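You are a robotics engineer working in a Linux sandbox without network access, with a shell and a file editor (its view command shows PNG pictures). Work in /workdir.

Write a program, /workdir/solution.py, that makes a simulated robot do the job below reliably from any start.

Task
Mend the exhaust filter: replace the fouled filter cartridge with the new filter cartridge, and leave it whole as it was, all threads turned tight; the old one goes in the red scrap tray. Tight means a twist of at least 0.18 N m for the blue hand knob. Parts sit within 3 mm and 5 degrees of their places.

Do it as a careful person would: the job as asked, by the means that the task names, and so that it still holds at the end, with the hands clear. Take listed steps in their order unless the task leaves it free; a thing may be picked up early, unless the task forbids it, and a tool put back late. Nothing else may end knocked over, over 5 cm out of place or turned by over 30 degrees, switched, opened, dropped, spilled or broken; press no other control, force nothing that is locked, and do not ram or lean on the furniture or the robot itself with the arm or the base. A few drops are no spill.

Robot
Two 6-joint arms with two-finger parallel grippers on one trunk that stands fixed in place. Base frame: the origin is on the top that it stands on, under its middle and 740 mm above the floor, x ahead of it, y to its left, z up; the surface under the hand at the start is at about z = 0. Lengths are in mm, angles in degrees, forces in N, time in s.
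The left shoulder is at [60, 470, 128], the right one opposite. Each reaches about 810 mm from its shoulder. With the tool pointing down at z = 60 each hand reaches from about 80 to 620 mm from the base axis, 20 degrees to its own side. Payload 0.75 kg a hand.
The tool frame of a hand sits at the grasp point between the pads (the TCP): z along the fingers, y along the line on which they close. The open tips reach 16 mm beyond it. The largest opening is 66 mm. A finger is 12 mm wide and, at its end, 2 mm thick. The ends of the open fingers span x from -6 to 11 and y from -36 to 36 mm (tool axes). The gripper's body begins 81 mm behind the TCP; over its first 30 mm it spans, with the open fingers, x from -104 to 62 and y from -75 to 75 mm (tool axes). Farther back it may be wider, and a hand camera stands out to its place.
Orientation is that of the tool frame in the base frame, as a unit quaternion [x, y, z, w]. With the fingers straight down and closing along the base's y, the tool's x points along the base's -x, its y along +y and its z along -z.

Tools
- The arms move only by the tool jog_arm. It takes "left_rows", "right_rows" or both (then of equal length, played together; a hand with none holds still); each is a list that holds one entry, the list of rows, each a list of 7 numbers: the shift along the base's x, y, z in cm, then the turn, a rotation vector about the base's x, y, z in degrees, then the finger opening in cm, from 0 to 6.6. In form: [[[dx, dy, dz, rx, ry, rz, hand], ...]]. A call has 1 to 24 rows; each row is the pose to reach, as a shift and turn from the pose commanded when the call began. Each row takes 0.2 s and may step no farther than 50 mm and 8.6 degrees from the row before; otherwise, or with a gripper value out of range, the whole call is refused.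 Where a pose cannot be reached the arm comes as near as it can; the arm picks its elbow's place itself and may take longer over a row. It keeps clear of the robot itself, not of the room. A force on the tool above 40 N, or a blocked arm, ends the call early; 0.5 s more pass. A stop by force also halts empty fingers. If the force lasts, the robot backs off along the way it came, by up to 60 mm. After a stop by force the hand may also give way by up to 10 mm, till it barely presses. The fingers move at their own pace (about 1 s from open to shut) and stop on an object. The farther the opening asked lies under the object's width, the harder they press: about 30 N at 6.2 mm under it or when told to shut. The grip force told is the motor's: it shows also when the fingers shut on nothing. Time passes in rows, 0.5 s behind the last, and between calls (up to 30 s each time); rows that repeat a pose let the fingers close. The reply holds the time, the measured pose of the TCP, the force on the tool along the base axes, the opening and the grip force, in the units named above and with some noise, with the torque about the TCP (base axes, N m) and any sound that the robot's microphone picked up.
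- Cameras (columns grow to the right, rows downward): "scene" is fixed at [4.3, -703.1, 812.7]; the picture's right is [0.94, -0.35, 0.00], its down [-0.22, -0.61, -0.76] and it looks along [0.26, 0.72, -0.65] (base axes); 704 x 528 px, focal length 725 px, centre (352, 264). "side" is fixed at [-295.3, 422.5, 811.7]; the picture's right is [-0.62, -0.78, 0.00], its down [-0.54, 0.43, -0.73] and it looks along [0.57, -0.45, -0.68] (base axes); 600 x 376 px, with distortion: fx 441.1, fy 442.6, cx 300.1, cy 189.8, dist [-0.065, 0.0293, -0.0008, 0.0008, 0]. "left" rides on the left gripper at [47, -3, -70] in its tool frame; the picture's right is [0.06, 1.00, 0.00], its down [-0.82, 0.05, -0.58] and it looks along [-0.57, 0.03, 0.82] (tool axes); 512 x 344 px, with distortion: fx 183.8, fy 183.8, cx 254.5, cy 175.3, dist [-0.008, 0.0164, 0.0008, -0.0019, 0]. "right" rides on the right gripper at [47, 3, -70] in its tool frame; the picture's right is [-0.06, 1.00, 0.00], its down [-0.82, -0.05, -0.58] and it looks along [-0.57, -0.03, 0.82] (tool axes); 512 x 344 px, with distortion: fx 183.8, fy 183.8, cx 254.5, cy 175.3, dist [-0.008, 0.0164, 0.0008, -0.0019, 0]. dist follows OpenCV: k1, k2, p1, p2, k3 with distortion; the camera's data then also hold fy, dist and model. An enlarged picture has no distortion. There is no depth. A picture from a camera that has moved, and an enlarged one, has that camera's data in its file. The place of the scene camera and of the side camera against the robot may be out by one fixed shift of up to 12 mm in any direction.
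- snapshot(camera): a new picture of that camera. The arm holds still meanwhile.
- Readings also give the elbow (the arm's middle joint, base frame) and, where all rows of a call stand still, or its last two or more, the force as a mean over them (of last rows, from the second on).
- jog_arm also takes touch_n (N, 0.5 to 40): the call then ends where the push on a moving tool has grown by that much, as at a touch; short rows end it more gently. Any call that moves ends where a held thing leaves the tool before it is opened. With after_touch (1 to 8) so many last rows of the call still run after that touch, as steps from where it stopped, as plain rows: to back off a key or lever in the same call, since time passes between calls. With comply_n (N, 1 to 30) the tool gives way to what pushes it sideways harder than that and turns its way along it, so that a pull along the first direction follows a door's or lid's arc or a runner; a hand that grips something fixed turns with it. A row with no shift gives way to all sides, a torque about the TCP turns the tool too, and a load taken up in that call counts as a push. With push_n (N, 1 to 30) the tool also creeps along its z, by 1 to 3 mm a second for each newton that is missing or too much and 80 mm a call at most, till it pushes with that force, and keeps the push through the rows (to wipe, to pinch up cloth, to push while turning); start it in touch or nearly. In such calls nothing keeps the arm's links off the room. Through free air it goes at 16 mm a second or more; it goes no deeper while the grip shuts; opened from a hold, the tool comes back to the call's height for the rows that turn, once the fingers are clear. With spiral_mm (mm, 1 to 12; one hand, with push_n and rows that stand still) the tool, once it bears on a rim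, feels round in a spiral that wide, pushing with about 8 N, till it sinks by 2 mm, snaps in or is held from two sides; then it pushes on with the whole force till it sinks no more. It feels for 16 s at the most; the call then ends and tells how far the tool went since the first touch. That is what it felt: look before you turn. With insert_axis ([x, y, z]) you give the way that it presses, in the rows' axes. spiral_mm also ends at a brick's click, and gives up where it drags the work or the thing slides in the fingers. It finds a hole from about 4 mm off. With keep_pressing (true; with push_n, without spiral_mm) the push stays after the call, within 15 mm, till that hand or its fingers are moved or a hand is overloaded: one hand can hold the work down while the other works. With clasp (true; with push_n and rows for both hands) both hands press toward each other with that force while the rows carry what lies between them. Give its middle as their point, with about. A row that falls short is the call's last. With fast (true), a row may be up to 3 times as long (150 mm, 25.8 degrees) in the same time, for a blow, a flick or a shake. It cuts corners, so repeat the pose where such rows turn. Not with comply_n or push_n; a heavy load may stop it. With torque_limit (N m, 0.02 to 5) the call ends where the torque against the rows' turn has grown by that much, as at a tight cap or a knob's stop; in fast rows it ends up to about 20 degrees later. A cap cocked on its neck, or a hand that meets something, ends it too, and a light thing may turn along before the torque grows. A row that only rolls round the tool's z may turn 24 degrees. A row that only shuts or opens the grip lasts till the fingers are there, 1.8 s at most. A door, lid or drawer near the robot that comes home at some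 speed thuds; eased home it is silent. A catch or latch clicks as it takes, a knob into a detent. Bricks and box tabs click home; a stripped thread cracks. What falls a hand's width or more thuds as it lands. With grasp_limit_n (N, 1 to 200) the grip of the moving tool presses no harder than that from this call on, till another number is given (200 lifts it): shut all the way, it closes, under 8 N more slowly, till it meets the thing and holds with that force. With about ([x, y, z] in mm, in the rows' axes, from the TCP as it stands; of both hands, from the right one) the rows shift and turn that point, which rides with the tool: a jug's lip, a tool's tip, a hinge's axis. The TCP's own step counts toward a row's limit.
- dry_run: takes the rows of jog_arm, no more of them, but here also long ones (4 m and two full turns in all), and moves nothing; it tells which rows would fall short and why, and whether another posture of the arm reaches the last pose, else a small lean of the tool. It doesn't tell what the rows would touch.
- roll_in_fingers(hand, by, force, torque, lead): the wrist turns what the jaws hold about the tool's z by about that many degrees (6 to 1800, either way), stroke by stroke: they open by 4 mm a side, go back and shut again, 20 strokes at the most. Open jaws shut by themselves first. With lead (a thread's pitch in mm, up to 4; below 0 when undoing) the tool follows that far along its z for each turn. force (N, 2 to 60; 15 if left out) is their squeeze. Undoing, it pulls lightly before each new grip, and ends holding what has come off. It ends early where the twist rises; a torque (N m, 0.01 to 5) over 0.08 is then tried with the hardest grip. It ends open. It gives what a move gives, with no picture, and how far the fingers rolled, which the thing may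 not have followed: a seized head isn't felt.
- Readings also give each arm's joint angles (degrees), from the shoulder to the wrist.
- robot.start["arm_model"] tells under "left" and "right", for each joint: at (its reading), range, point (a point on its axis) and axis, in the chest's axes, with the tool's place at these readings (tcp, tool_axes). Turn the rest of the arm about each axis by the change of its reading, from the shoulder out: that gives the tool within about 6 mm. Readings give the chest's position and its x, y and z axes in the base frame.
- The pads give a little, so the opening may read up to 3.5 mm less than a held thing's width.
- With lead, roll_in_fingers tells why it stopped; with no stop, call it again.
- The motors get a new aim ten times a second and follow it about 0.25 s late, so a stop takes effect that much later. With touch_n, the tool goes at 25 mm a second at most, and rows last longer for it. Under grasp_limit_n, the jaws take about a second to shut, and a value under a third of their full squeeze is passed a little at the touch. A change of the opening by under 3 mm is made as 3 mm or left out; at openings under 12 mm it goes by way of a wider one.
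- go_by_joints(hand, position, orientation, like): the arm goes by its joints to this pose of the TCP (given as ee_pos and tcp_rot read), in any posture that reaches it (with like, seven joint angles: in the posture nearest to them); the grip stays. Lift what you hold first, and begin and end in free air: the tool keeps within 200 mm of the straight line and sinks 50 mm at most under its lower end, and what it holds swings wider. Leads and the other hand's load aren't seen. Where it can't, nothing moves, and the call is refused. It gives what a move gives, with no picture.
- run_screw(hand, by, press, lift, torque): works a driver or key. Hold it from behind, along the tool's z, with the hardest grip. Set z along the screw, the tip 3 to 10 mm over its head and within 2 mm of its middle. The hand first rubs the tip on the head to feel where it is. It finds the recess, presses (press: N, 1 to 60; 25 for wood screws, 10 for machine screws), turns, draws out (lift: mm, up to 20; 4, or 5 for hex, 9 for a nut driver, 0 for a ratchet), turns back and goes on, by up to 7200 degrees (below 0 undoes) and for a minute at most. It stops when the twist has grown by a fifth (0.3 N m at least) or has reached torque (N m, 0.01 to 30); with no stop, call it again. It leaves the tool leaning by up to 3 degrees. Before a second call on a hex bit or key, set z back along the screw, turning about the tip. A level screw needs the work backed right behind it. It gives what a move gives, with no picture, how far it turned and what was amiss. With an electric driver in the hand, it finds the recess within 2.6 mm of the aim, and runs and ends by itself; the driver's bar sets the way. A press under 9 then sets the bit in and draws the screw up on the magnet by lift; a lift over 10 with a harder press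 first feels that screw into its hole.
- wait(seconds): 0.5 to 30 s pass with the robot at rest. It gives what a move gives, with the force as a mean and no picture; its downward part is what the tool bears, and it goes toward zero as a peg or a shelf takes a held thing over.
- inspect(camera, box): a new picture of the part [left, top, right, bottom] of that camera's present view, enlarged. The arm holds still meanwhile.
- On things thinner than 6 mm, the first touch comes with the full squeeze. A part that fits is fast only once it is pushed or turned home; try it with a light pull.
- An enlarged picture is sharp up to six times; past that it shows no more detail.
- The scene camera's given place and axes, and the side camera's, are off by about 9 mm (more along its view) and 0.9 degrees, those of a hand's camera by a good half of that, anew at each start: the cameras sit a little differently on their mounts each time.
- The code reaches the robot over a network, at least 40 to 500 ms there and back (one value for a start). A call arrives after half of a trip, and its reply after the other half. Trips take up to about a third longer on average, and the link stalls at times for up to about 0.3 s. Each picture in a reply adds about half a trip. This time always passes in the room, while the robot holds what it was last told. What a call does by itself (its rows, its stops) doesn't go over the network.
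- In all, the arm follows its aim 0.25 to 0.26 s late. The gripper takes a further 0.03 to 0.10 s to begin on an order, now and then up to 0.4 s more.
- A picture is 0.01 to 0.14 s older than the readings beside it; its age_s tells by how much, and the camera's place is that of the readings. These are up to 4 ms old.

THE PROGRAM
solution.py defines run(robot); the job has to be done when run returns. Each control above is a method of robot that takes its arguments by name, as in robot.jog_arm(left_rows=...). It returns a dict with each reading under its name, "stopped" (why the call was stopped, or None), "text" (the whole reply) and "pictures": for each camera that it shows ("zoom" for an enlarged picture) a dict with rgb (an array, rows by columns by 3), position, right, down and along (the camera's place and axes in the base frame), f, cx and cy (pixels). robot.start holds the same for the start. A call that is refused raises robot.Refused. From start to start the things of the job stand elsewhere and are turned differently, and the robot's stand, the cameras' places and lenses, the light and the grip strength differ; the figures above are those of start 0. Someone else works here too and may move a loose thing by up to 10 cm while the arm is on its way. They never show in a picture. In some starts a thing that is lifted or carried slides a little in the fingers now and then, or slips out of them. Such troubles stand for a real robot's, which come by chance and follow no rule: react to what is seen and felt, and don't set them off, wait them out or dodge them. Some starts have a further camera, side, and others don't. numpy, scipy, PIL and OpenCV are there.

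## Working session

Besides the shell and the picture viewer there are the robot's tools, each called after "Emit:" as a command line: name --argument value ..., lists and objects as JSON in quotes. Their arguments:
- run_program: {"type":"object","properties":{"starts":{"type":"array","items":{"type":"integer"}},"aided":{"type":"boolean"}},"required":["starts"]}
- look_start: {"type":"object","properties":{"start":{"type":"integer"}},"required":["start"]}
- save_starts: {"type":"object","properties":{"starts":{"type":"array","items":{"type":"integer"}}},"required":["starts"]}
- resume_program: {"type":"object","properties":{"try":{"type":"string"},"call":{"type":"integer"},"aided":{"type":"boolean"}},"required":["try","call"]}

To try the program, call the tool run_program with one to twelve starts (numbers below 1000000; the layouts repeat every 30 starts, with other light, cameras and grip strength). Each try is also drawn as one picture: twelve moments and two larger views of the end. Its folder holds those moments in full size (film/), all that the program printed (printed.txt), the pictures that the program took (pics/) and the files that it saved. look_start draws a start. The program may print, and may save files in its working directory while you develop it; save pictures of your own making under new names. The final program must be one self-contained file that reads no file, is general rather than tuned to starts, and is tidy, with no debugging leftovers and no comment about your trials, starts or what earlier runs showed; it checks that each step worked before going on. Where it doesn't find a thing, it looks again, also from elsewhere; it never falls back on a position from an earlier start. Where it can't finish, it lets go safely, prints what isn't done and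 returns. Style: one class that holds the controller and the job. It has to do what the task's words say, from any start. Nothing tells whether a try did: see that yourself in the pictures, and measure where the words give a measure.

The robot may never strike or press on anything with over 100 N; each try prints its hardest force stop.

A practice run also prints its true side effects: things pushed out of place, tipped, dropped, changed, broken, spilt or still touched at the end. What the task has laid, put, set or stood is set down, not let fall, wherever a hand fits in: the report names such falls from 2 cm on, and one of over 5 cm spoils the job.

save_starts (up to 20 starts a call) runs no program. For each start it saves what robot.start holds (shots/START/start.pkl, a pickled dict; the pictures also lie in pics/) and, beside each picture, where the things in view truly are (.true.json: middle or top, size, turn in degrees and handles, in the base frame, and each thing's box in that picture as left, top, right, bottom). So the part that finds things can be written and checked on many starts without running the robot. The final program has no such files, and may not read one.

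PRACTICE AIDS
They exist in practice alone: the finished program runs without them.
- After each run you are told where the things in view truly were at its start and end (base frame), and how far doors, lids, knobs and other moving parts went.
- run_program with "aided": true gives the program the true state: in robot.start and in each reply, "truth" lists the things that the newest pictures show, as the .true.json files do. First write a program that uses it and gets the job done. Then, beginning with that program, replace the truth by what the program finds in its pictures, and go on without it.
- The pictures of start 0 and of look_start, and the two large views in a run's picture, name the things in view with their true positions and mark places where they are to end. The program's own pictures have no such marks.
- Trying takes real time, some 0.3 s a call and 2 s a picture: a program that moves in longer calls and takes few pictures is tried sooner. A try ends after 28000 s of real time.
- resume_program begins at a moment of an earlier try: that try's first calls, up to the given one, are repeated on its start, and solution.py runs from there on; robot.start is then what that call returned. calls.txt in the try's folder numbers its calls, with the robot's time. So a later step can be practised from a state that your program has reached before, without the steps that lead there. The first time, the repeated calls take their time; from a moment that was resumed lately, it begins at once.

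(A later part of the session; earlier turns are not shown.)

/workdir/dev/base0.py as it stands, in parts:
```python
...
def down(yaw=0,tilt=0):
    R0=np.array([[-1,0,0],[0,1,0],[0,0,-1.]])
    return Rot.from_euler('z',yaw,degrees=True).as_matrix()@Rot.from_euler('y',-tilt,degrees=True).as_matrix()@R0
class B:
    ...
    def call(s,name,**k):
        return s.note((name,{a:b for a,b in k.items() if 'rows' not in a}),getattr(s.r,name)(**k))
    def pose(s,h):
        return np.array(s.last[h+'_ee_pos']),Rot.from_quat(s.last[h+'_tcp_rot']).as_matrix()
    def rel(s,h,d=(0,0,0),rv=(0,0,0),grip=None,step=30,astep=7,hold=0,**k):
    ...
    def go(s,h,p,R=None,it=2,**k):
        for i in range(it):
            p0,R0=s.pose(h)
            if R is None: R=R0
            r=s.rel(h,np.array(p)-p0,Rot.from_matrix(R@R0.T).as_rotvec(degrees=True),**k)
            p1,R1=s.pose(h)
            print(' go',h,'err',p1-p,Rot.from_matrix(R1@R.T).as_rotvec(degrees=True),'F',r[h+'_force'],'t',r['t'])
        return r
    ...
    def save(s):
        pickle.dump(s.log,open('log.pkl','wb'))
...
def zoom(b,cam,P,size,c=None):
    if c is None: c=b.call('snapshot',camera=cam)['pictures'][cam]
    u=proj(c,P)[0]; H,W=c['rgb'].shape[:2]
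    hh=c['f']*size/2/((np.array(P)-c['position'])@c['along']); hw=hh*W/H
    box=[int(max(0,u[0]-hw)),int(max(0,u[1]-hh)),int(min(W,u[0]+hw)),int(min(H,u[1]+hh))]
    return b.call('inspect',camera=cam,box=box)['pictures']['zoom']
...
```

View /workdir/v/a.png

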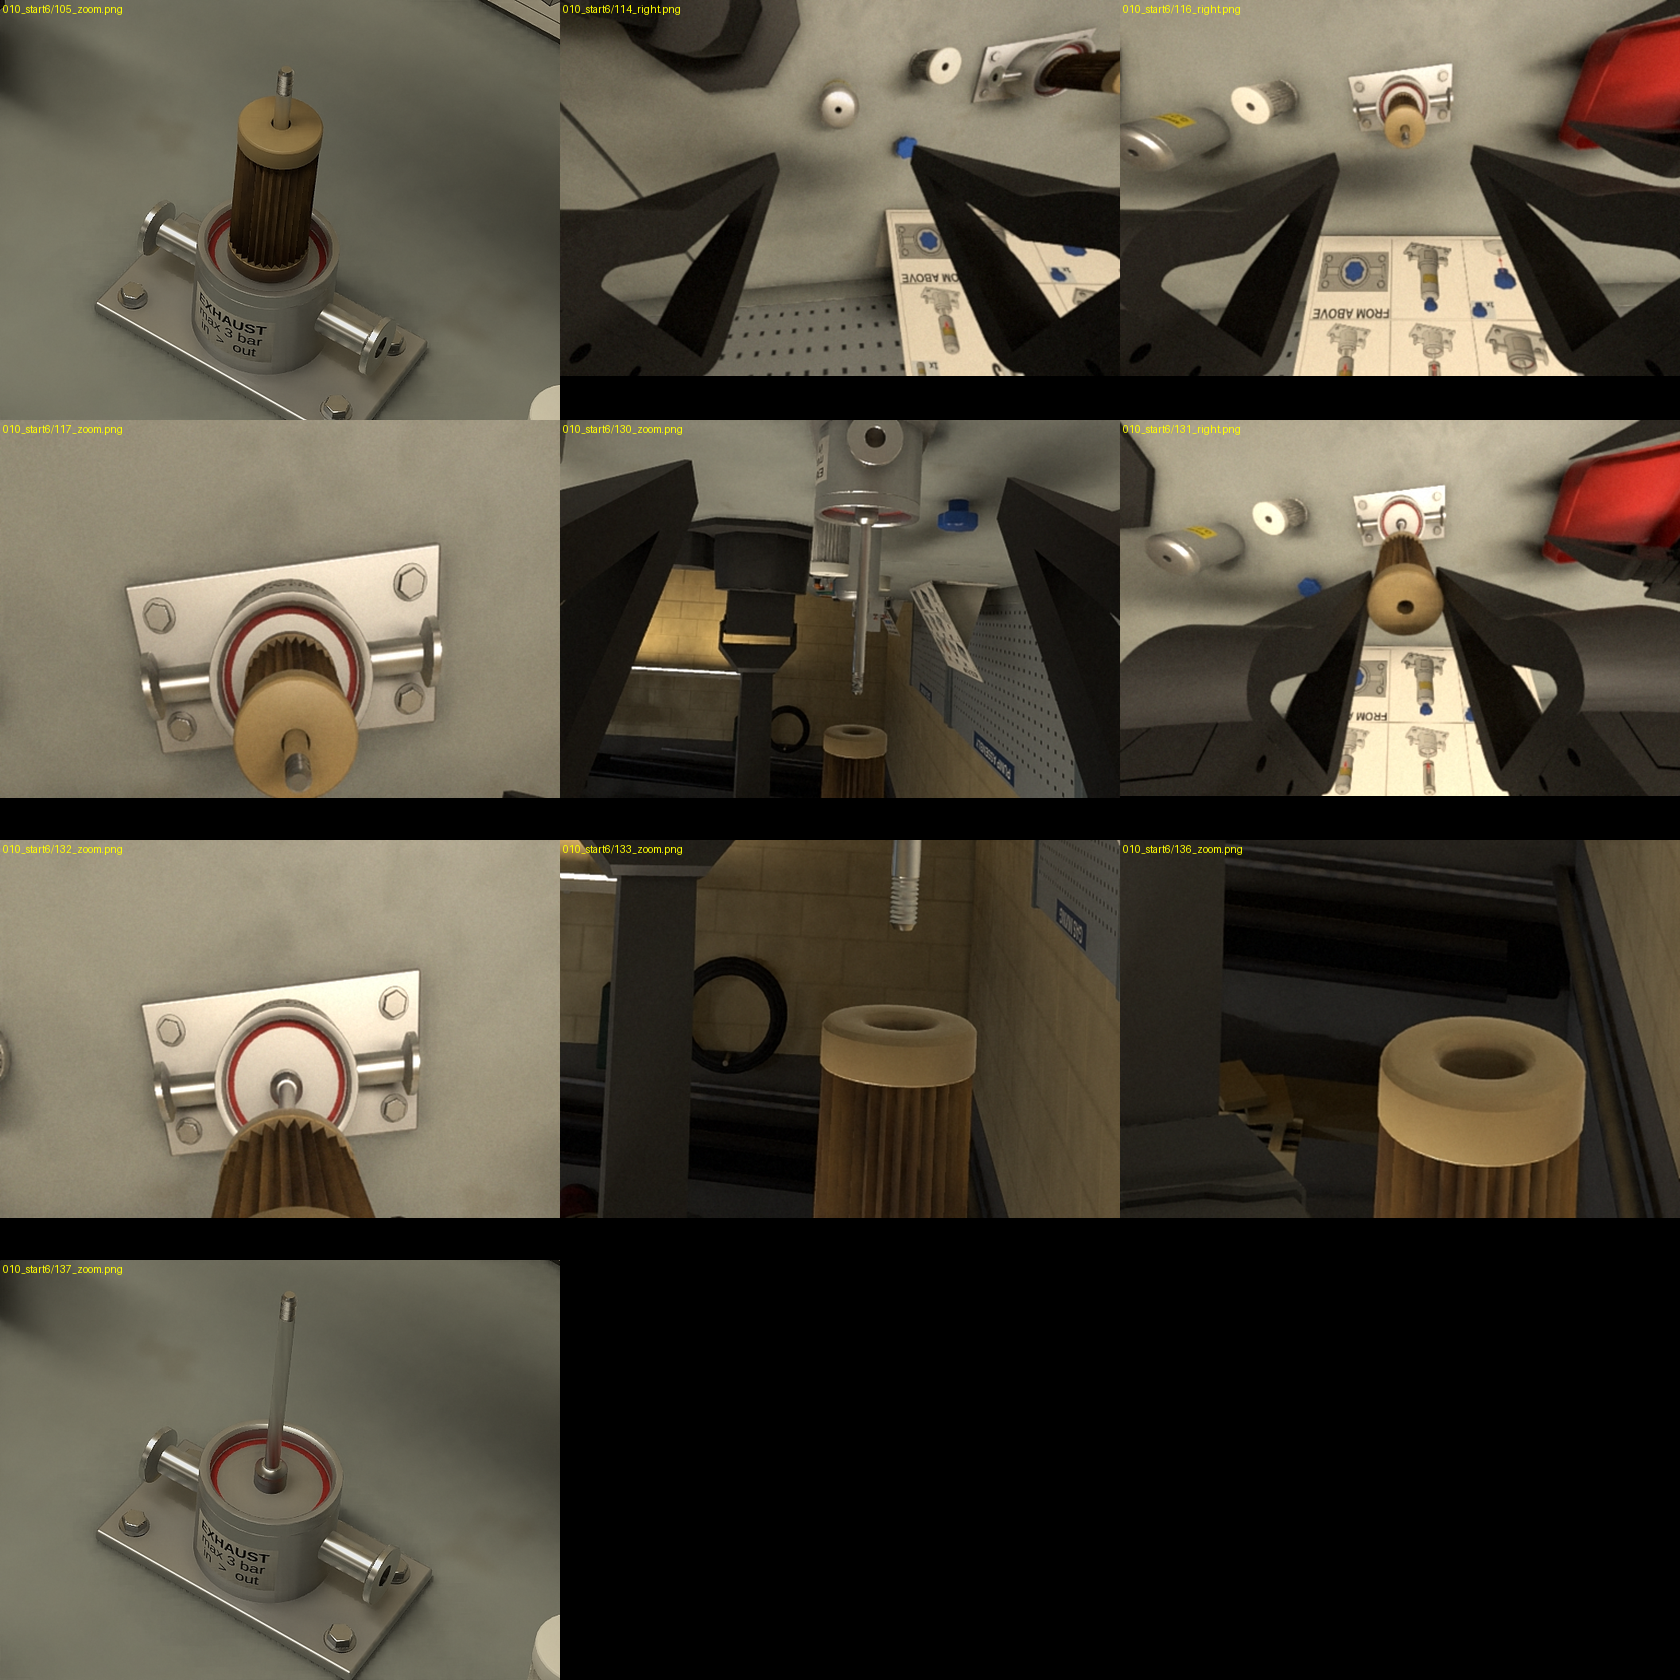

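```bash
cd /workdir; cat > dev/e6.py <<'E'
def run(robot):
    b=B(robot); rng=np.random.default_rng(1)
    k=np.array(b.truth['blue hand knob']['centre']); F=np.array([k[0],k[1],0])
    h='left' if F[1]>0 else 'right'; o='left' if h=='right' else 'right'; sg=1 if o=='left' else -1
    b.go(o,[260,sg*400,300],down(0),it=1)
    P,R=b.pose(h); P=P.copy(); R=down(0); data=[]
    def mv(p,Rn,pic=False,**k):
        nonlocal P,R
        r=b.rel(h,np.array(p)-P,Rot.from_matrix(Rn@R.T).as_rotvec(degrees=True),**k); P=np.array(p,float); R=Rn
        e=dict(P=P,R=R,r=r,h=h,F=F); data.append(e)
        if pic:
            c=dict(robot.start['pictures'][h]); p0,R0=np.array(robot.start[h+'_ee_pos']),Rot.from_quat(robot.start[h+'_tcp_rot']).as_matrix()
            p1,R1=b.pose(h); M=R1@R0.T
            c['position']=p1+M@(c['position']-p0)
            for a in('right','down','along'): c[a]=M@c[a]
            e['pic']=zoom(b,h,F+[0,0,70],170,c)
    mv(F+[0,0,240],down(0),True)
    b.call('inspect',camera=h,box=[130,70,380,238])
    b.rel(h,grip=20); b.call('inspect',camera=h,box=[130,70,380,238]); b.call('snapshot',camera=h); b.rel(h,grip=66)
    for d in ([0,0,215],[0,0,190],[30,0,190],[0,0,190],[-30,0,190],[0,0,190],[0,30,190],[0,0,190],[0,-30,190],[0,0,190],[0,0,215]):
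        mv(F+d,down(0),True)
    s=1 if h=='right' else -1
    for y in (-80,0,90,180,90,0):
        mv(F+[0,0,200],down(s*y),True,astep=22 if y!=-80 else 7)
    for i in range(24):
        mv(F+[0,0,205]+rng.normal(size=3)*[4,4,8],Rot.from_rotvec(rng.normal(size=3)*.7,degrees=True).as_matrix()@down(0),hold=2*(i%2))
    pickle.dump(data,open('data.pkl','wb'))
    b.save()
E
cat dev/base0.py dev/e6.py > solution.py
```

```text
(no output)
```

Emit:
run_program --starts '[0,1,5,11,15,25]' --aided true

```text
start 0: the program ran to its end; ended at 59 s after 66 calls; force stops 0; side effects: none; picture: runs/011_start0/film.png
truly, at the start (base frame, mm): new filter cartridge middle [181.0, -83.0, 37.0], turned 89.0 degrees; steel filter dome middle [285.0, 30.0, 92.0], turned -90.0 degrees; blue hand knob middle [285.0, 30.0, 150.0], turned -90.0 degrees; scrap top [305.0, 315.0, 4.0], turned -90.0 degrees; red scrap tray middle [305.0, 315.0, 18.0], turned -90.0 degrees; filter leaflet middle [588.0, 97.0, 133.0], turned -77.0 degrees
truly, at the end (base frame, mm): new filter cartridge middle [181.0, -83.0, 37.0], turned 89.0 degrees; steel filter dome middle [285.0, 30.0, 92.0], turned -90.0 degrees; blue hand knob middle [285.0, 30.0, 150.0], turned -91.0 degrees; scrap top [305.0, 315.0, 4.0], turned -90.0 degrees; filter leaflet middle [588.0, 97.0, 133.0], turned -77.0 degrees; red scrap tray middle [305.0, 315.0, 18.0], turned -90.0 degrees
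 go right err [-2.2  1.7  0.2] [-0.11  0.46  0.  ] F [2.4, 1.9, 3.9] t 1.2

start 1: the program ran to its end; ended at 51 s after 66 calls; force stops 0; side effects: none; picture: runs/011_start1/film.png
truly, at the start (base frame, mm): new filter cartridge middle [55.0, -68.0, 37.0], turned 166.0 degrees; steel filter dome middle [235.0, -20.0, 92.0], turned -90.0 degrees; blue hand knob middle [235.0, -20.0, 150.0], turned -90.0 degrees; scrap top [255.0, 265.0, 4.0], turned -90.0 degrees; filter leaflet middle [419.0, -165.0, 133.0], turned -87.0 degrees; red scrap tray middle [255.0, 265.0, 18.0], turned -90.0 degrees
truly, at the end (base frame, mm): new filter cartridge middle [55.0, -68.0, 37.0], turned 166.0 degrees; steel filter dome middle [235.0, -20.0, 92.0], turned -90.0 degrees; blue hand knob middle [235.0, -20.0, 150.0], turned -90.0 degrees; scrap top [255.0, 265.0, 4.0], turned -90.0 degrees; filter leaflet middle [419.0, -165.0, 133.0], turned -87.0 degrees; red scrap tray middle [255.0, 265.0, 18.0], turned -90.0 degrees
 go left err [1.6 0.1 2.2] [-0.57 -0.11  0.34] F [4.2, -1.0, 3.4] t 2.0

start 5: the program ran to its end; ended at 72 s after 66 calls; force stops 0; side effects: none; picture: runs/011_start5/film.png
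truly, at the start (base frame, mm): new filter cartridge middle [338.0, -181.0, 37.0], turned -145.0 degrees; steel filter dome middle [285.0, -120.0, 92.0], turned -90.0 degrees; blue hand knob middle [285.0, -120.0, 150.0], turned -90.0 degrees; scrap top [305.0, 165.0, 4.0], turned -90.0 degrees; red scrap tray middle [305.0, 165.0, 18.0], turned -90.0 degrees; filter leaflet middle [550.0, -90.0, 133.0], turned -84.0 degrees
truly, at the end (base frame, mm): new filter cartridge middle [338.0, -181.0, 37.0], turned -145.0 degrees; steel filter dome middle [285.0, -120.0, 92.0], turned -90.0 degrees; blue hand knob middle [285.0, -120.0, 150.0], turned -90.0 degrees; scrap top [305.0, 165.0, 4.0], turned -90.0 degrees; filter leaflet middle [550.0, -90.0, 133.0], turned -84.0 degrees; red scrap tray middle [305.0, 165.0, 18.0], turned -90.0 degrees
 go left err [1.5 1.2 6.5] [-0.92  0.    0.23] F [3.3, -0.5, 2.7] t 2.9

start 11: the program ran to its end; ended at 71 s after 66 calls; force stops 0; side effects: none; picture: runs/011_start11/film.png
truly, at the start (base frame, mm): new filter cartridge middle [224.0, -174.0, 37.0], turned 0.0 degrees; steel filter dome middle [285.0, -20.0, 92.0], turned -90.0 degrees; blue hand knob middle [285.0, -20.0, 150.0], turned -90.0 degrees; scrap top [305.0, 265.0, 4.0], turned -90.0 degrees; red scrap tray middle [305.0, 265.0, 18.0], turned -90.0 degrees; filter leaflet middle [530.0, -1.0, 133.0], turned -91.0 degrees
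truly, at the end (base frame, mm): new filter cartridge middle [224.0, -174.0, 37.0], turned 0.0 degrees; steel filter dome middle [285.0, -20.0, 92.0], turned -90.0 degrees; blue hand knob middle [285.0, -20.0, 150.0], turned -90.0 degrees; scrap top [305.0, 265.0, 4.0], turned -90.0 degrees; filter leaflet middle [530.0, -1.0, 133.0], turned -91.0 degrees; red scrap tray middle [305.0, 265.0, 18.0], turned -90.0 degrees
 go left err [1.6 1.7 3.9] [-0.57  0.11  0.34] F [4.1, -0.7, 3.3] t 2.7

start 15: the program ran to its end; ended at 74 s after 66 calls; force stops 0; side effects: none; picture: runs/011_start15/film.png
truly, at the start (base frame, mm): new filter cartridge middle [72.0, -187.0, 37.0], turned -30.0 degrees; steel filter dome middle [185.0, -120.0, 92.0], turned -90.0 degrees; blue hand knob middle [185.0, -120.0, 150.0], turned -90.0 degrees; scrap top [205.0, 165.0, 4.0], turned -90.0 degrees; filter leaflet middle [436.0, -218.0, 133.0], turned -73.0 degrees
truly, at the end (base frame, mm): new filter cartridge middle [72.0, -187.0, 37.0], turned -30.0 degrees; steel filter dome middle [185.0, -120.0, 92.0], turned -90.0 degrees; blue hand knob middle [185.0, -120.0, 150.0], turned -90.0 degrees; scrap top [205.0, 165.0, 4.0], turned -90.0 degrees; filter leaflet middle [436.0, -218.0, 133.0], turned -73.0 degrees; red scrap tray middle [205.0, 165.0, 18.0], turned -90.0 degrees
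 go left err [1.5 0.6 0.6] [0.23 0.34 0.11] F [3.2, -0.9, 2.2] t 1.3

start 25: the program ran to its end; ended at 59 s after 66 calls; force stops 0; side effects: none; picture: runs/011_start25/film.png
truly, at the start (base frame, mm): new filter cartridge middle [313.0, 52.0, 37.0], turned -19.0 degrees; steel filter dome middle [235.0, 30.0, 92.0], turned -90.0 degrees; blue hand knob middle [235.0, 30.0, 150.0], turned -90.0 degrees; scrap top [255.0, 315.0, 4.0], turned -90.0 degrees; red scrap tray middle [255.0, 315.0, 18.0], turned -90.0 degrees
truly, at the end (base frame, mm): new filter cartridge middle [313.0, 52.0, 37.0], turned -19.0 degrees; steel filter dome middle [235.0, 30.0, 92.0], turned -90.0 degrees; blue hand knob middle [235.0, 30.0, 150.0], turned -91.0 degrees; scrap top [255.0, 315.0, 4.0], turned -90.0 degrees; filter leaflet middle [517.0, -99.0, 133.0], turned -95.0 degrees; red scrap tray middle [255.0, 315.0, 18.0], turned -90.0 degrees
 go right err [1.  1.3 1. ] [-0.34  0.34  0.34] F [3.5, 1.8, 4.1] t 1.2
```

```bash
cd /workdir; ls -l --time-style=full-iso runs/01[1-6]*/{solution.py,log.pkl}
```

```text
-rw-r--r-- 1 agent agent 14165156 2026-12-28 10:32:27.021817818 +0000 runs/011_start0/log.pkl
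-rw-r--r-- 1 agent agent     5731 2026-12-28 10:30:32.967884472 +0000 runs/011_start0/solution.py
-rw-r--r-- 1 agent agent 14165387 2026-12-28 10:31:55.281816658 +0000 runs/011_start1/log.pkl
-rw-r--r-- 1 agent agent     5731 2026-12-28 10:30:13.790048635 +0000 runs/011_start1/solution.py
-rw-r--r-- 1 agent agent 14165517 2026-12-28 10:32:44.717818465 +0000 runs/011_start11/log.pkl
-rw-r--r-- 1 agent agent     5731 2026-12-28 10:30:31.466500581 +0000 runs/011_start11/solution.py
-rw-r--r-- 1 agent agent 14165169 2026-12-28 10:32:39.513818275 +0000 runs/011_start15/log.pkl
-rw-r--r-- 1 agent agent     5731 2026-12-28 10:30:13.674427072 +0000 runs/011_start15/solution.py
-rw-r--r-- 1 agent agent 14165249 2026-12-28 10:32:11.221817241 +0000 runs/011_start25/log.pkl
-rw-r--r-- 1 agent agent     5731 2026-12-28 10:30:13.159738773 +0000 runs/011_start25/solution.py
-rw-r--r-- 1 agent agent 14165539 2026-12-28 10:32:26.389817795 +0000 runs/011_start5/log.pkl
-rw-r--r-- 1 agent agent     5731 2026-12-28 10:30:12.619061575 +0000 runs/011_start5/solution.py
```

```bash
cd /workdir; cat > dev/kin.py <<'E'
import numpy as np,pickle
from scipy.spatial.transform import Rotation as Rot
np.set_printoptions(precision=2,suppress=True,linewidth=170)
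IDX=[0,1,3,4,5,6]
class K:
    def __init__(s,start,h):
        m=start['arm_model'][h]; c=np.array(start['chest position'])
        s.at=np.array(m['at'])[IDX]; s.pt=np.array(m['point'])[IDX]+c; s.ax=np.array(m['axis'])[IDX]; s.ax/=np.linalg.norm(s.ax,axis=1)[:,None]
        s.p=np.array(m['tcp'])+c; s.R=Rot.from_matrix(np.array(m['tool_axes']).T).as_matrix()
    def fk(s,q):
        R=np.eye(3);t=np.zeros(3);A=[];P=[]
        for j in range(6):
            A.append(R@s.ax[j]);P.append(R@s.pt[j]+t)
            M=Rot.from_rotvec(s.ax[j]*(q[j]-s.at[j]),degrees=True).as_matrix()
            t=t+R@(s.pt[j]-M@s.pt[j]);R=R@M
        p=R@s.p+t;A=np.array(A)
        J=np.r_[np.cross(A,p-np.array(P)).T*np.pi/180,A.T]
        return p,R@s.R,J
    def ik(s,p,R,q):
        q=np.array(q,float)
        for i in range(20):
            p0,R0,J=s.fk(q); q+=np.linalg.solve(J,np.r_[p-p0,Rot.from_matrix(R@R0.T).as_rotvec(degrees=True)])
        return q
E
cat > dev/a1.py <<'E'
from kin import *
import matplotlib
E
python3 -c "import matplotlib" ; cat > dev/a1.py <<'E'
from kin import *
import sys
for s in (0,1,11):
    log=pickle.load(open(f'/workdir/runs/011_start{s}/log.pkl','rb')); D=pickle.load(open(f'/workdir/runs/011_start{s}/data.pkl','rb'))
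    st=log[0][1]; h=D[0]['h']; k=K(st,h); print(s,h,st[h+'_force'])
    qp=None
    for i,e in enumerate(D):
        r=e['r']; q=np.array(r[h+'_joint angles'])[IDX]; p=np.array(r[h+'_ee_pos']); R=Rot.from_quat(r[h+'_tcp_rot']).as_matrix()
        p0,R0,J=k.fk(q); qr=k.ik(p,R,q); qc=k.ik(e['P'],e['R'],q)
        tau=J[:3].T@np.array(r[h+'_force'])*180/np.pi/1000+J[3:].T@np.array(r[h+'_wrist_torque'])
        if qp is not None and (s==0 or i<14): print(i,'fk',p0-p,'dq',qr-qp,'lag',qc-qr,'tau',tau)
        qp=qr
E
cd dev; python3 a1.py
```

```text
0 left [-0.3, -0.9, -0.7]
1 fk [0.09 0.06 0.32] dq [-0.   -0.36  7.49  0.3  -5.95  0.18] lag [ 0.08 -1.39 -0.06 -0.18 -0.7   0.28] tau [-0.66 -0.95 -2.86 -0.3  -2.25 -0.01]
2 fk [-0.28  0.07  0.16] dq [-0.04 -0.84  6.34 -0.   -5.49 -0.06] lag [ 0.12 -1.51  0.01 -0.18 -0.66  0.33] tau [ 0.23  0.09 -2.39  0.05 -2.25  0.05]
3 fk [-0.21  0.2   0.21] dq [-3.25  2.05 -5.58 -0.09  2.36 -2.91] lag [ 0.36  0.46 -1.17 -0.09 -0.27  0.23] tau [-0.43  1.1   2.22 -0.07  1.52  0.04]
4 fk [-0.75  0.26 -0.16] dq [ 3.53 -2.8   6.63 -0.16 -2.92  2.82] lag [-0.16 -0.76 -1.04  0.07 -0.09  0.42] tau [-0.06 -0.43 -2.37 -0.03 -1.91 -0.  ]
5 fk [-0.14 -0.06 -0.22] dq [ 3.17 -3.15  5.08 -0.15 -1.92  3.28] lag [-0.15 -0.87 -0.8   0.22 -0.24  0.32] tau [ 0.16 -0.19 -2.54 -0.02 -2.05 -0.01]
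6 fk [-0.2   0.47 -0.03] dq [-3.4   1.15 -3.25  0.06  1.01 -2.83] lag [ 0.07  1.24 -2.87  0.16  0.81 -0.03] tau [-0.32  0.79  2.26 -0.1   1.54  0.01]
7 fk [ 0.07  0.17 -0.17] dq [-1.6  -4.44  8.24  0.14 -2.93 -1.94] lag [ 0.   -0.76 -0.75  0.02 -0.18  0.23] tau [-0.09 -0.26 -2.33  0.06 -1.86  0.05]
8 fk [-0.17  0.25  0.28] dq [ 1.7   4.73 -8.96 -0.04  3.41  1.47] lag [-0.02  0.95 -2.15  0.06  0.33  0.44] tau [ 0.5   0.6   1.91  0.18  1.37 -0.03]
9 fk [-0.21  0.24 -0.57] dq [  1.7    7.84 -12.97  -0.02   5.23   1.7 ] lag [-0.22  1.17 -2.97  0.09  0.83  0.25] tau [-0.    1.15  2.42 -0.    1.83  0.01]
10 fk [-0.48  0.01  0.03] dq [-1.45 -5.64 11.21  0.02 -4.65 -1.1 ] lag [-0.27 -1.26 -0.39  0.06 -0.25 -0.15] tau [ 0.1  -0.73 -2.65  0.1  -2.    0.03]
11 fk [-0.33  0.09  0.16] dq [-0.   -0.35 -4.49  0.05  4.48 -0.11] lag [-0.27  0.05 -2.31  0.01  0.72 -0.04] tau [-0.13  1.23  1.43 -0.04  0.61  0.03]
12 fk [-0.57  0.04 -0.59] dq [-0.13  0.27  1.24 -0.2  -1.88 79.52] lag [-0.14 -0.92  0.52  0.2  -0.82  0.43] tau [ 0.11 -0.67 -1.6  -0.01 -1.07  0.  ]
13 fk [-0.72 -0.2  -0.55] dq [ -0.03  -0.08   0.44   0.1   -0.3  -79.35] lag [-0.12 -0.8   0.02  0.11 -0.45 -0.22] tau [ 0.48 -0.68 -1.86  0.21 -1.32  0.03]
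14 fk [-0.51 -0.01  0.05] dq [ -0.07   0.09  -0.4    0.12   0.41 -90.01] lag [-0.03 -0.88  0.4  -0.06 -0.82 -0.2 ] tau [ 0.01 -0.22 -1.05  0.01 -0.79  0.03]
15 fk [-0.13  0.27  0.05] dq [  0.05  -0.15   0.44   0.01  -0.07 -90.11] lag [-0.07 -0.77  0.02 -0.09 -0.84 -0.08] tau [ 0.15  0.06 -0.62  0.09 -0.55 -0.01]
16 fk [-0.57 -0.12  0.19] dq [-0.09  0.03  0.17  0.02 -0.32 89.26] lag [ 0.02 -0.77 -0.21 -0.09 -0.43  0.65] tau [ 0.32 -0.91 -1.45  0.09 -0.87  0.01]
17 fk [-0.41 -0.19  0.06] dq [-0.05 -0.08  0.31 -0.15 -0.18 90.13] lag [ 0.05 -0.7  -0.5   0.12 -0.28  0.52] tau [-0.08  0.48  0.22 -0.01 -0.01 -0.01]
18 fk [-0.13  0.14  0.21] dq [-0.54 -0.09 -0.19  0.77  0.55  0.24] lag [-0.13 -1.45 -0.38  0.35 -0.43  0.01] tau [-0.07  1.32  0.68 -0.02 -0.19  0.03]
19 fk [-0.5  -0.09 -0.02] dq [ 0.63  0.09 -0.39 -0.76  0.8   0.42] lag [ 0.08 -1.06 -0.85  0.05 -0.15  0.35] tau [ 0.03  1.47  1.28  0.07  0.29 -0.  ]
20 fk [-0.06  0.2   0.41] dq [ 0.18  0.1  -0.38 -0.15  0.07 -0.07] lag [ 0.17 -0.59 -0.1   0.11 -0.97  0.1 ] tau [ 0.18  0.91  1.46  0.16  0.93 -0.  ]
21 fk [ 0.16  0.09 -0.13] dq [ 0.02 -0.19 -0.79  0.99  0.32  0.28] lag [-0.24 -0.33 -0.18  0.19 -0.64  0.5 ] tau [ 0.03  0.6   1.72 -0.06  1.26  0.01]
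22 fk [-0.    0.1  -0.29] dq [ 0.98  0.11 -0.34 -0.19 -0.39  0.84] lag [ 0.18 -0.23  0.09 -0.26 -0.83  0.4 ] tau [-0.02 -0.26  0.23  0.    0.45 -0.06]
23 fk [-0.46 -0.3  -0.2 ] dq [-1.79  3.24 -5.09 -0.93  3.33 -1.49] lag [ 0.04 -0.07 -0.26  0.14 -0.44  0.18] tau [ 0.45  1.19  2.32  0.23  1.63 -0.03]
24 fk [0.07 0.03 0.01] dq [ 1.2  -0.6   2.15 -0.28 -1.95  0.14] lag [ 0.24 -2.01  1.05 -0.13 -1.21  0.43] tau [ 0.15 -0.4  -2.49  0.1  -2.22 -0.04]
25 fk [-0.38  0.17 -0.34] dq [-0.14 -0.28  0.8   0.31 -0.1  -0.09] lag [-0.27 -1.93  1.01  0.37 -1.26  0.12] tau [ 0.02 -0.25 -2.4  -0.02 -2.17 -0.  ]
26 fk [-0.23 -0.09  0.19] dq [-1.04 -1.96  2.74  0.7  -1.43 -0.82] lag [-0.19 -1.66  0.44  0.4  -0.65  0.09] tau [ 0.35 -0.39 -2.6   0.09 -2.24 -0.01]
27 fk [-0.48  0.03  0.29] dq [ 0.69  0.86 -4.29 -1.11  2.33  0.5 ] lag [ 0.03 -0.28  0.06  0.   -0.69  0.39] tau [ 0.03  0.3   1.36  0.08  1.22 -0.02]
28 fk [-0.67 -0.23 -0.39] dq [-0.02 -0.88  6.1   0.97 -4.08 -0.09] lag [-0.4  -2.01  1.24  0.3  -1.5   0.1 ] tau [ 0.06 -0.39 -2.6  -0.01 -2.23  0.01]
29 fk [-0.44 -0.17 -0.08] dq [-0.39 -0.1   0.86  0.34  0.07 -0.01] lag [-0.27 -1.33  0.45  0.16 -1.04 -0.  ] tau [-0.26 -0.1  -0.92 -0.14 -0.75  0.02]
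30 fk [-0.03  0.13  0.05] dq [ 0.46 -0.09 -2.29 -0.71  2.27  0.04] lag [ 0.19 -1.36  0.01 -0.32 -0.56 -0.1 ] tau [0.25 1.28 0.95 0.11 0.1  0.01]
31 fk [ 0.01 -0.14 -0.06] dq [ 0.25 -0.07 -2.3  -0.75  0.57  0.12] lag [ 0.13 -0.37 -0.02 -0.15 -0.56  0.07] tau [-0.11  0.95  2.26  0.01  1.59 -0.01]
32 fk [-0.87 -0.21  0.02] dq [-0.9   0.12  1.71  0.92 -1.11  0.05] lag [-0.17 -1.04  1.36  0.3  -1.46  0.2 ] tau [-0.03 -1.   -1.4  -0.03 -0.68 -0.02]
33 fk [ 0.06  0.23 -0.27] dq [-0.04  0.02 -0.58  0.45  0.68 -1.35] lag [-0.22 -0.43  0.07  0.32 -0.84 -0.37] tau [0.36 1.06 2.18 0.09 1.42 0.02]
34 fk [-0.15  0.18 -0.15] dq [ 0.61  0.05  3.3  -0.59 -2.91  2.13] lag [ 0.14 -1.32  0.2  -0.35 -0.72  0.48] tau [-0.12 -0.61 -2.22 -0.   -1.69 -0.02]
35 fk [-0.46 -0.26 -0.27] dq [ 0.02 -0.11 -3.3  -0.55  3.66 -1.33] lag [ 0.04 -1.06 -0.81  0.03 -0.26  0.01] tau [ 0.2   1.28  0.75  0.16 -0.12 -0.  ]
36 fk [ 0.19  0.07 -0.15] dq [-0.63 -0.03  0.88  0.44 -2.17  0.71] lag [-0.14  0.14 -0.7   0.1  -0.18  0.24] tau [ 0.23 -0.7  -1.14  0.05 -0.63  0.03]
37 fk [-0.12  0.06  0.15] dq [ 0.61  0.09  1.11 -0.2  -0.53  0.47] lag [ 0.19 -1.02  0.02 -0.33 -0.46  0.5 ] tau [ 0.12 -0.47 -1.58  0.11 -1.16 -0.  ]
38 fk [0.26 0.48 0.19] dq [-0.76  1.96 -1.73  1.55  0.47 -1.61] lag [-0.2   0.06 -0.66  0.3  -0.32  0.05] tau [0.08 1.36 2.74 0.   1.85 0.01]
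39 fk [-0.26  0.17 -0.22] dq [ 1.04 -3.1   4.62 -1.03 -2.22  1.83] lag [ 0.02 -1.44 -0.11 -0.11 -0.31  0.38] tau [-0.11 -0.26 -2.08  0.01 -1.77  0.01]
40 fk [-0.39  0.14  0.39] dq [-0.11 -0.08 -2.32 -0.    1.63 -0.57] lag [-0.21 -0.69  0.08  0.03 -0.69 -0.41] tau [0.26 1.07 2.06 0.08 1.27 0.01]
41 fk [ 0.13  0.07 -0.19] dq [-0.    1.86 -2.25 -0.47  1.31  0.28] lag [ 0.15  0.25 -0.92 -0.07 -0.02  0.21] tau [-0.14  1.26  2.51 -0.02  1.65 -0.03]
1 right [0.2, -1.1, -0.5]
1 fk [-0.08  0.13  0.14] dq [-0.03  0.35  7.07  0.05 -5.68 -0.04] lag [ 0.04 -1.75  1.14 -0.14 -1.54  0.37] tau [ 0.36 -0.1  -2.52  0.07 -2.3   0.  ]
2 fk [-0.04  0.38  0.29] dq [-0.01 -0.96  6.43 -0.   -5.47 -0.02] lag [ 0.05 -1.43  0.55 -0.14 -1.27  0.38] tau [-0.18 -0.59 -3.09 -0.12 -2.41  0.  ]
3 fk [-0.09  0.12 -0.4 ] dq [-3.51  1.41 -4.25  0.04  1.66 -3.16] lag [ 0.32  0.11 -0.02 -0.18 -1.06  0.3 ] tau [-0.6   0.67  2.36 -0.25  1.74 -0.  ]
4 fk [0.05 0.52 0.03] dq [ 3.5  -1.35  4.27 -0.01 -1.84  2.8 ] lag [ 0.06 -1.49  0.54 -0.18 -1.09  0.74] tau [ 0.32 -0.67 -2.65  0.09 -1.94 -0.01]
5 fk [-0.29  0.27 -0.43] dq [ 3.46 -2.66  3.95  0.02 -1.34  3.69] lag [-0.01 -1.22  0.4  -0.19 -1.17  0.44] tau [ 0.05  0.02 -2.4   0.05 -2.   -0.01]
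6 fk [ 0.4   0.26 -0.03] dq [-3.47  0.42 -2.3  -0.12  0.65 -2.79] lag [ 0.07  0.75 -1.11 -0.07 -0.4  -0.17] tau [-0.46  0.49  2.17 -0.15  1.58 -0.  ]
7 fk [ 0.1   0.   -0.16] dq [  1.24   7.63 -12.54   0.08   5.05   0.81] lag [ 0.05  0.69 -1.2  -0.15 -0.41  0.25] tau [ 0.06  1.22  2.47  0.04  1.74 -0.03]
8 fk [-0.1   0.25 -0.49] dq [-1.14 -5.56 10.74  0.01 -4.3  -0.81] lag [-0.04 -1.32  0.69 -0.17 -1.15 -0.16] tau [ 0.06  0.06 -2.13  0.04 -1.91 -0.05]
9 fk [-0.05  0.41 -0.07] dq [-1.26 -6.44 10.03  0.   -3.7  -1.39] lag [-0.15 -1.25  0.61 -0.17 -1.04 -0.15] tau [-0.09 -0.25 -2.28  0.04 -1.66 -0.  ]
10 fk [0.5  0.24 0.36] dq [ 1.13  4.6  -8.5   0.    3.03  0.91] lag [ 0.1   0.52 -0.84 -0.18 -0.49  0.32] tau [ 0.33  0.71  1.88  0.15  1.23 -0.02]
11 fk [-0.18  0.14 -0.36] dq [ 0.03  1.1  -6.5   0.    5.4   0.05] lag [ 0.07  0.07 -0.19 -0.18 -0.68  0.27] tau [ 0.02  0.59  2.07  0.02  1.53 -0.03]
12 fk [0.15 0.14 0.05] dq [ 0.03  0.17  2.79 -0.38 -2.56 79.82] lag [ 0.05 -0.6   0.71  0.18 -1.38  0.46] tau [-0.08 -0.48 -1.34 -0.09 -0.92 -0.01]
13 fk [0.23 0.47 0.1 ] dq [ -0.01  -0.07   0.82   0.21  -0.73 -79.26] lag [ 0.05 -0.5  -0.16 -0.01 -0.58 -0.29] tau [-0.19 -0.55 -1.52 -0.01 -1.03  0.01]
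11 right [0.4, 0.7, -0.2]
1 fk [-0.41  0.21  0.22] dq [ 0.05 -1.12  9.23 -0.05 -7.24 -0.07] lag [-0.06 -1.71  0.79  0.11 -1.07  0.3 ] tau [ 0.03 -0.95 -3.07 -0.04 -2.65  0.03]
2 fk [-0.75 -0.17 -0.14] dq [-0.01 -1.54  7.33  0.   -5.79 -0.01] lag [-0.05 -1.43  0.45  0.11 -1.01  0.31] tau [-0.15 -0.71 -2.9  -0.1  -2.38  0.03]
3 fk [-0.22 -0.36  0.04] dq [-3.08  2.46 -6.17  0.12  2.38 -2.61] lag [ 0.06  0.41 -0.77 -0.02 -0.3  -0.06] tau [-0.18  0.62  2.09 -0.04  1.76  0.01]
4 fk [0.36 0.01 0.3 ] dq [ 3.24 -2.47  6.14 -0.02 -2.55  2.55] lag [-0.21 -1.43  0.48  0.   -0.85  0.36] tau [ 0.   -0.51 -2.74 -0.1  -2.34 -0.02]
5 fk [-0.39  0.1   0.44] dq [ 3.12 -3.49  5.54 -0.01 -2.1   3.12] lag [-0.19 -1.34  0.61  0.01 -1.01  0.38] tau [ 0.27 -0.4  -2.6   0.04 -2.1  -0.01]
6 fk [-0.41  0.15  0.52] dq [-3.43  1.82 -4.55  0.06  1.65 -2.73] lag [ 0.1   0.24 -0.51 -0.05 -0.4  -0.02] tau [-0.36  0.88  2.41 -0.13  1.78  0.02]
7 fk [-0.05  0.16  0.49] dq [  1.65   9.24 -16.17  -0.03   7.03   0.97] lag [-0.1   0.1  -0.28 -0.02 -0.58  0.47] tau [-0.03  1.3   2.6  -0.03  2.23 -0.04]
8 fk [-0.39 -0.15 -0.17] dq [-1.53 -7.12 14.1   0.03 -6.06 -0.96] lag [-0.02 -1.88  1.56 -0.05 -1.37 -0.03] tau [-0.07 -0.93 -2.73 -0.02 -2.12 -0.  ]
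9 fk [-0.49  0.05 -0.2 ] dq [-1.63 -7.13 11.64  0.   -4.61 -1.75] lag [-0.01 -1.58  1.11 -0.06 -1.13  0.1 ] tau [-0.12 -0.44 -2.33 -0.05 -1.73  0.05]
10 fk [-0.17  0.03  0.32] dq [ 1.78  4.87 -9.14 -0.11  3.3   1.43] lag [-0.17  0.39 -0.94  0.05 -0.06  0.29] tau [0.19 0.69 2.25 0.   1.72 0.  ]
11 fk [-0.53 -0.08  0.38] dq [-0.05  1.75 -7.88  0.05  6.02 -0.04] lag [-0.12 -0.1  -0.06  0.   -0.35  0.34] tau [0.1  0.85 2.3  0.05 1.86 0.03]
12 fk [-0.69  0.17  0.28] dq [-0.03  0.27  3.26 -0.09 -2.44 80.02] lag [-0.09 -1.28  1.14  0.08 -1.53  0.31] tau [-0.43 -0.09 -0.45 -0.24 -0.4   0.  ]
13 fk [-0.41  0.18  0.17] dq [  0.07  -0.16   0.85  -0.    -0.81 -79.31] lag [-0.16 -1.08  0.23  0.1  -0.63 -0.38] tau [ 0.16 -0.12 -1.51  0.08 -1.42  0.01]Traceback (most recent call last):
  File "<string>", line 1, in <module>
    import matplotlib
ModuleNotFoundError: No module named 'matplotlib'
```

```bash
cd /workdir/dev; cat > a2.py <<'E'
from kin import *
for s in (5,):
    log=pickle.load(open(f'/workdir/runs/011_start{s}/log.pkl','rb')); D=pickle.load(open(f'/workdir/runs/011_start{s}/data.pkl','rb'))
    h=D[0]['h']; Pp=None
    for i,e in enumerate(D):
        r=e['r'];p=np.array(r[h+'_ee_pos']); R=Rot.from_quat(r[h+'_tcp_rot']).as_matrix()
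        if Pp is not None: print(i,'cmd d',e['P']-Pp,'err',p-e['P'],Rot.from_matrix(R@e['R'].T).as_rotvec(degrees=True),'F',r[h+'_force'],r['t'])
        Pp=e['P']
E
python3 a2.py; cd ..; cat > dev/e7.py <<'E'
def run(robot):
    b=B(robot)
    k=np.array(b.truth['blue hand knob']['centre']); F=np.array([k[0],k[1],0])
    h='right'
    P,R=b.pose(h); P=P.copy(); R=down(0)
    def st(tag):
        p,Q=b.pose(h); r=b.last; print(tag,'err',p-P,Rot.from_matrix(Q@R.T).as_rotvec(degrees=True),'F',r[h+'_force'],r[h+'_joint angles'],r['t'])
    def mv(p,**k):
        nonlocal P
        b.rel(h,np.array(p)-P,**k); P=np.array(p,float); st('mv %s %s'%(P-F,k))
    def holds():
        for i in range(2):
            b.call('wait',seconds=1); st('   wait')
        for i in range(3):
            b.rel(h,hold=3); st('   hold')
    mv(F+[0,0,250]); holds()
    mv(F+[0,0,200]); holds()
    mv(F+[20,0,200]); holds()
    mv(F+[20,20,200]); holds()
    mv(F+[0,0,250],step=5); holds()
    mv(F+[0,0,200],step=5); holds()
    mv(F+[0,0,250],hold=5); 
    mv(F+[0,0,200],hold=5); 
    mv(F+[0,0,250]); 
    mv(F+[0,0,200],touch_n=20); holds()
E
cat dev/base0.py dev/e7.py > solution.py
```

```text
1 cmd d [  0.   0. -25.] err [-0.6 -0.5  1.8] [-0.69  0.46  0.34] F [1.3, 3.1, 2.2] 10.8
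2 cmd d [  0.   0. -25.] err [-0.7 -0.6  2.6] [-0.57  0.34  0.34] F [1.4, 2.3, 3.5] 12.4
3 cmd d [30.  0.  0.] err [-3.1 -3.1 -0.4] [-0.8   0.57  0.11] F [-3.6, -6.3, -3.1] 13.9
4 cmd d [-30.   0.   0.] err [-1.1  1.1 -5.5] [-1.49  0.92  0.69] F [4.4, 6.9, 1.5] 15.5
5 cmd d [-30.   0.   0.] err [-0.6  0.  -4.6] [-1.38  0.69  0.46] F [3.7, 6.6, 1.5] 17.0
6 cmd d [30.  0.  0.] err [-4.  -3.8 -0.9] [-0.69  0.34  0.  ] F [-3.7, -5.4, -3.0] 18.6
7 cmd d [ 0. 30.  0.] err [-3.7 -4.6 -1. ] [-0.69  0.34  0.46] F [-3.5, -6.9, -3.0] 20.1
8 cmd d [  0. -30.   0.] err [-1.1  0.3 -5.5] [-1.26  0.8   0.11] F [4.0, 7.6, 1.9] 21.6
9 cmd d [  0. -30.   0.] err [-1.4  0.7 -3.9] [-1.26  0.8   0.11] F [3.7, 6.1, 2.2] 23.1
10 cmd d [ 0. 30.  0.] err [-4.1 -4.5  0.4] [-0.69  0.34  0.46] F [-3.7, -5.3, -2.2] 24.6
11 cmd d [ 0.  0. 25.] err [-3.3 -2.9 -0.8] [-0.69  0.34  0.46] F [-3.9, -5.6, -3.2] 26.1
12 cmd d [  0.   0. -15.] err [-1.7 -1.5  4.1] [-0.59  0.19  0.39] F [0.3, 2.5, 1.9] 29.9
13 cmd d [0. 0. 0.] err [-1.6 -0.8  2.4] [-0.34  0.34  0.11] F [-0.9, -1.3, 0.8] 32.0
14 cmd d [0. 0. 0.] err [-1.6 -1.   2.1] [-0.32  0.49 -0.16] F [-1.1, -0.8, 1.2] 34.3
15 cmd d [0. 0. 0.] err [-0.9 -2.1  1.2] [-0.8   0.34 -0.11] F [-1.8, -2.0, -0.3] 36.7
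16 cmd d [0. 0. 0.] err [-2.  -1.7  0.8] [-0.65  0.81  0.65] F [-1.2, -1.2, 1.2] 39.1
17 cmd d [0. 0. 0.] err [-0.6 -1.3  0.1] [-0.57  0.46  0.34] F [1.8, 3.3, 2.1] 41.4
18 cmd d [1.38 3.29 7.64] err [-1.78 -3.89 -0.74] [-0.46  0.17  0.03] F [-3.2, -5.6, -3.1] 43.1
19 cmd d [-3.53 -0.96  0.27] err [ 0.95 -1.22 -5.02] [-1.35  0.66  0.19] F [4.3, 7.2, 2.4] 44.5
20 cmd d [-0.8  -2.98 -6.77] err [ 0.45  0.05 -5.74] [-1.33  0.55  0.32] F [4.6, 7.9, 1.1] 45.6
21 cmd d [-0.18 -0.38  3.92] err [-2.57 -2.37 -5.67] [-1.18  0.92  0.45] F [-2.1, -1.8, -1.9] 47.0
22 cmd d [-7.72 -6.53 -1.46] err [ 0.94  0.16 -5.4 ] [-1.2   1.11  0.19] F [4.1, 7.2, 1.9] 48.1
23 cmd d [19.32  3.11 -1.62] err [-2.47 -3.45 -0.48] [-1.09  0.57  0.12] F [-3.0, -3.9, -1.8] 49.5
24 cmd d [-10.53  -2.14   4.36] err [ 1.16  1.09 -5.74] [-0.76  0.75  0.36] F [4.9, 6.6, 1.4] 50.5
25 cmd d [ 1.77  2.81 -2.13] err [-2.61 -2.52 -0.51] [-0.64  0.55  0.13] F [-3.6, -4.8, -3.5] 52.0
26 cmd d [2.66 7.34 3.35] err [-1.57 -3.86 -0.37] [-0.57  0.41  0.12] F [-4.7, -6.0, -3.5] 53.0
27 cmd d [ 1.14 -7.85  4.75] err [-0.72  0.69 -5.52] [-1.24  1.22 -0.13] F [4.2, 6.3, 2.1] 54.4
28 cmd d [ -3.3    5.38 -15.17] err [ 0.18 -1.89  2.26] [-0.14  0.09  0.1 ] F [1.2, 1.7, 2.2] 55.4
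29 cmd d [ 0.73  1.95 -5.33] err [-1.24 -1.24  3.99] [-0.06  0.17 -0.02] F [0.3, 1.3, 1.6] 56.9
30 cmd d [-4.19 -0.03 15.22] err [-0.86 -2.11 -9.63] [-1.53  1.17  0.47] F [-0.6, 0.4, -2.9] 57.9
31 cmd d [ 2.8  -4.79  4.18] err [ -1.56  -0.72 -10.1 ] [-1.51  1.04  0.25] F [1.6, 2.2, -1.8] 59.4
32 cmd d [  3.98   4.5  -11.32] err [-3.64 -4.32 -0.48] [-0.69  0.6   0.02] F [-3.2, -6.3, -2.4] 60.4
33 cmd d [-0.03 -1.69  4.36] err [-2.9  -2.53 -1.44] [-0.38  0.3   0.78] F [-4.2, -5.3, -2.4] 61.9
34 cmd d [ -4.06  -0.89 -10.64] err [-0.35 -0.13 -3.  ] [-0.92  0.68 -0.26] F [2.9, 5.3, 2.1] 62.9
35 cmd d [ 0.05  2.54 21.15] err [-0.7  -2.88 -6.25] [-1.29  1.08  0.37] F [-1.9, -2.6, -3.6] 64.3
36 cmd d [  7.52  -3.12 -15.26] err [-1.61 -1.35  1.81] [-0.45  0.13  0.09] F [2.3, 2.9, 2.5] 65.4
37 cmd d [-6.88  0.5  -0.21] err [-0.34 -0.35 -2.88] [-1.14  0.95  0.45] F [4.2, 5.9, 2.2] 66.8
38 cmd d [  5.96  -6.15 -14.01] err [-0.5  -1.3   0.33] [-0.66  0.17 -0.09] F [1.9, 4.0, 2.6] 67.8
39 cmd d [-11.1    8.45  13.  ] err [-2.2  -2.06 -6.17] [-1.14  0.81  0.2 ] F [-1.1, -2.1, -3.3] 69.3
40 cmd d [ 3.38 -1.24  5.31] err [-2.98 -1.71 -3.59] [-1.01  0.58  0.55] F [-2.4, -4.1, -4.2] 70.3
41 cmd d [ 1.65 -5.61 -7.33] err [-0.83  0.7  -5.96] [-1.48  0.72  0.04] F [4.5, 7.5, 2.2] 71.8
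```

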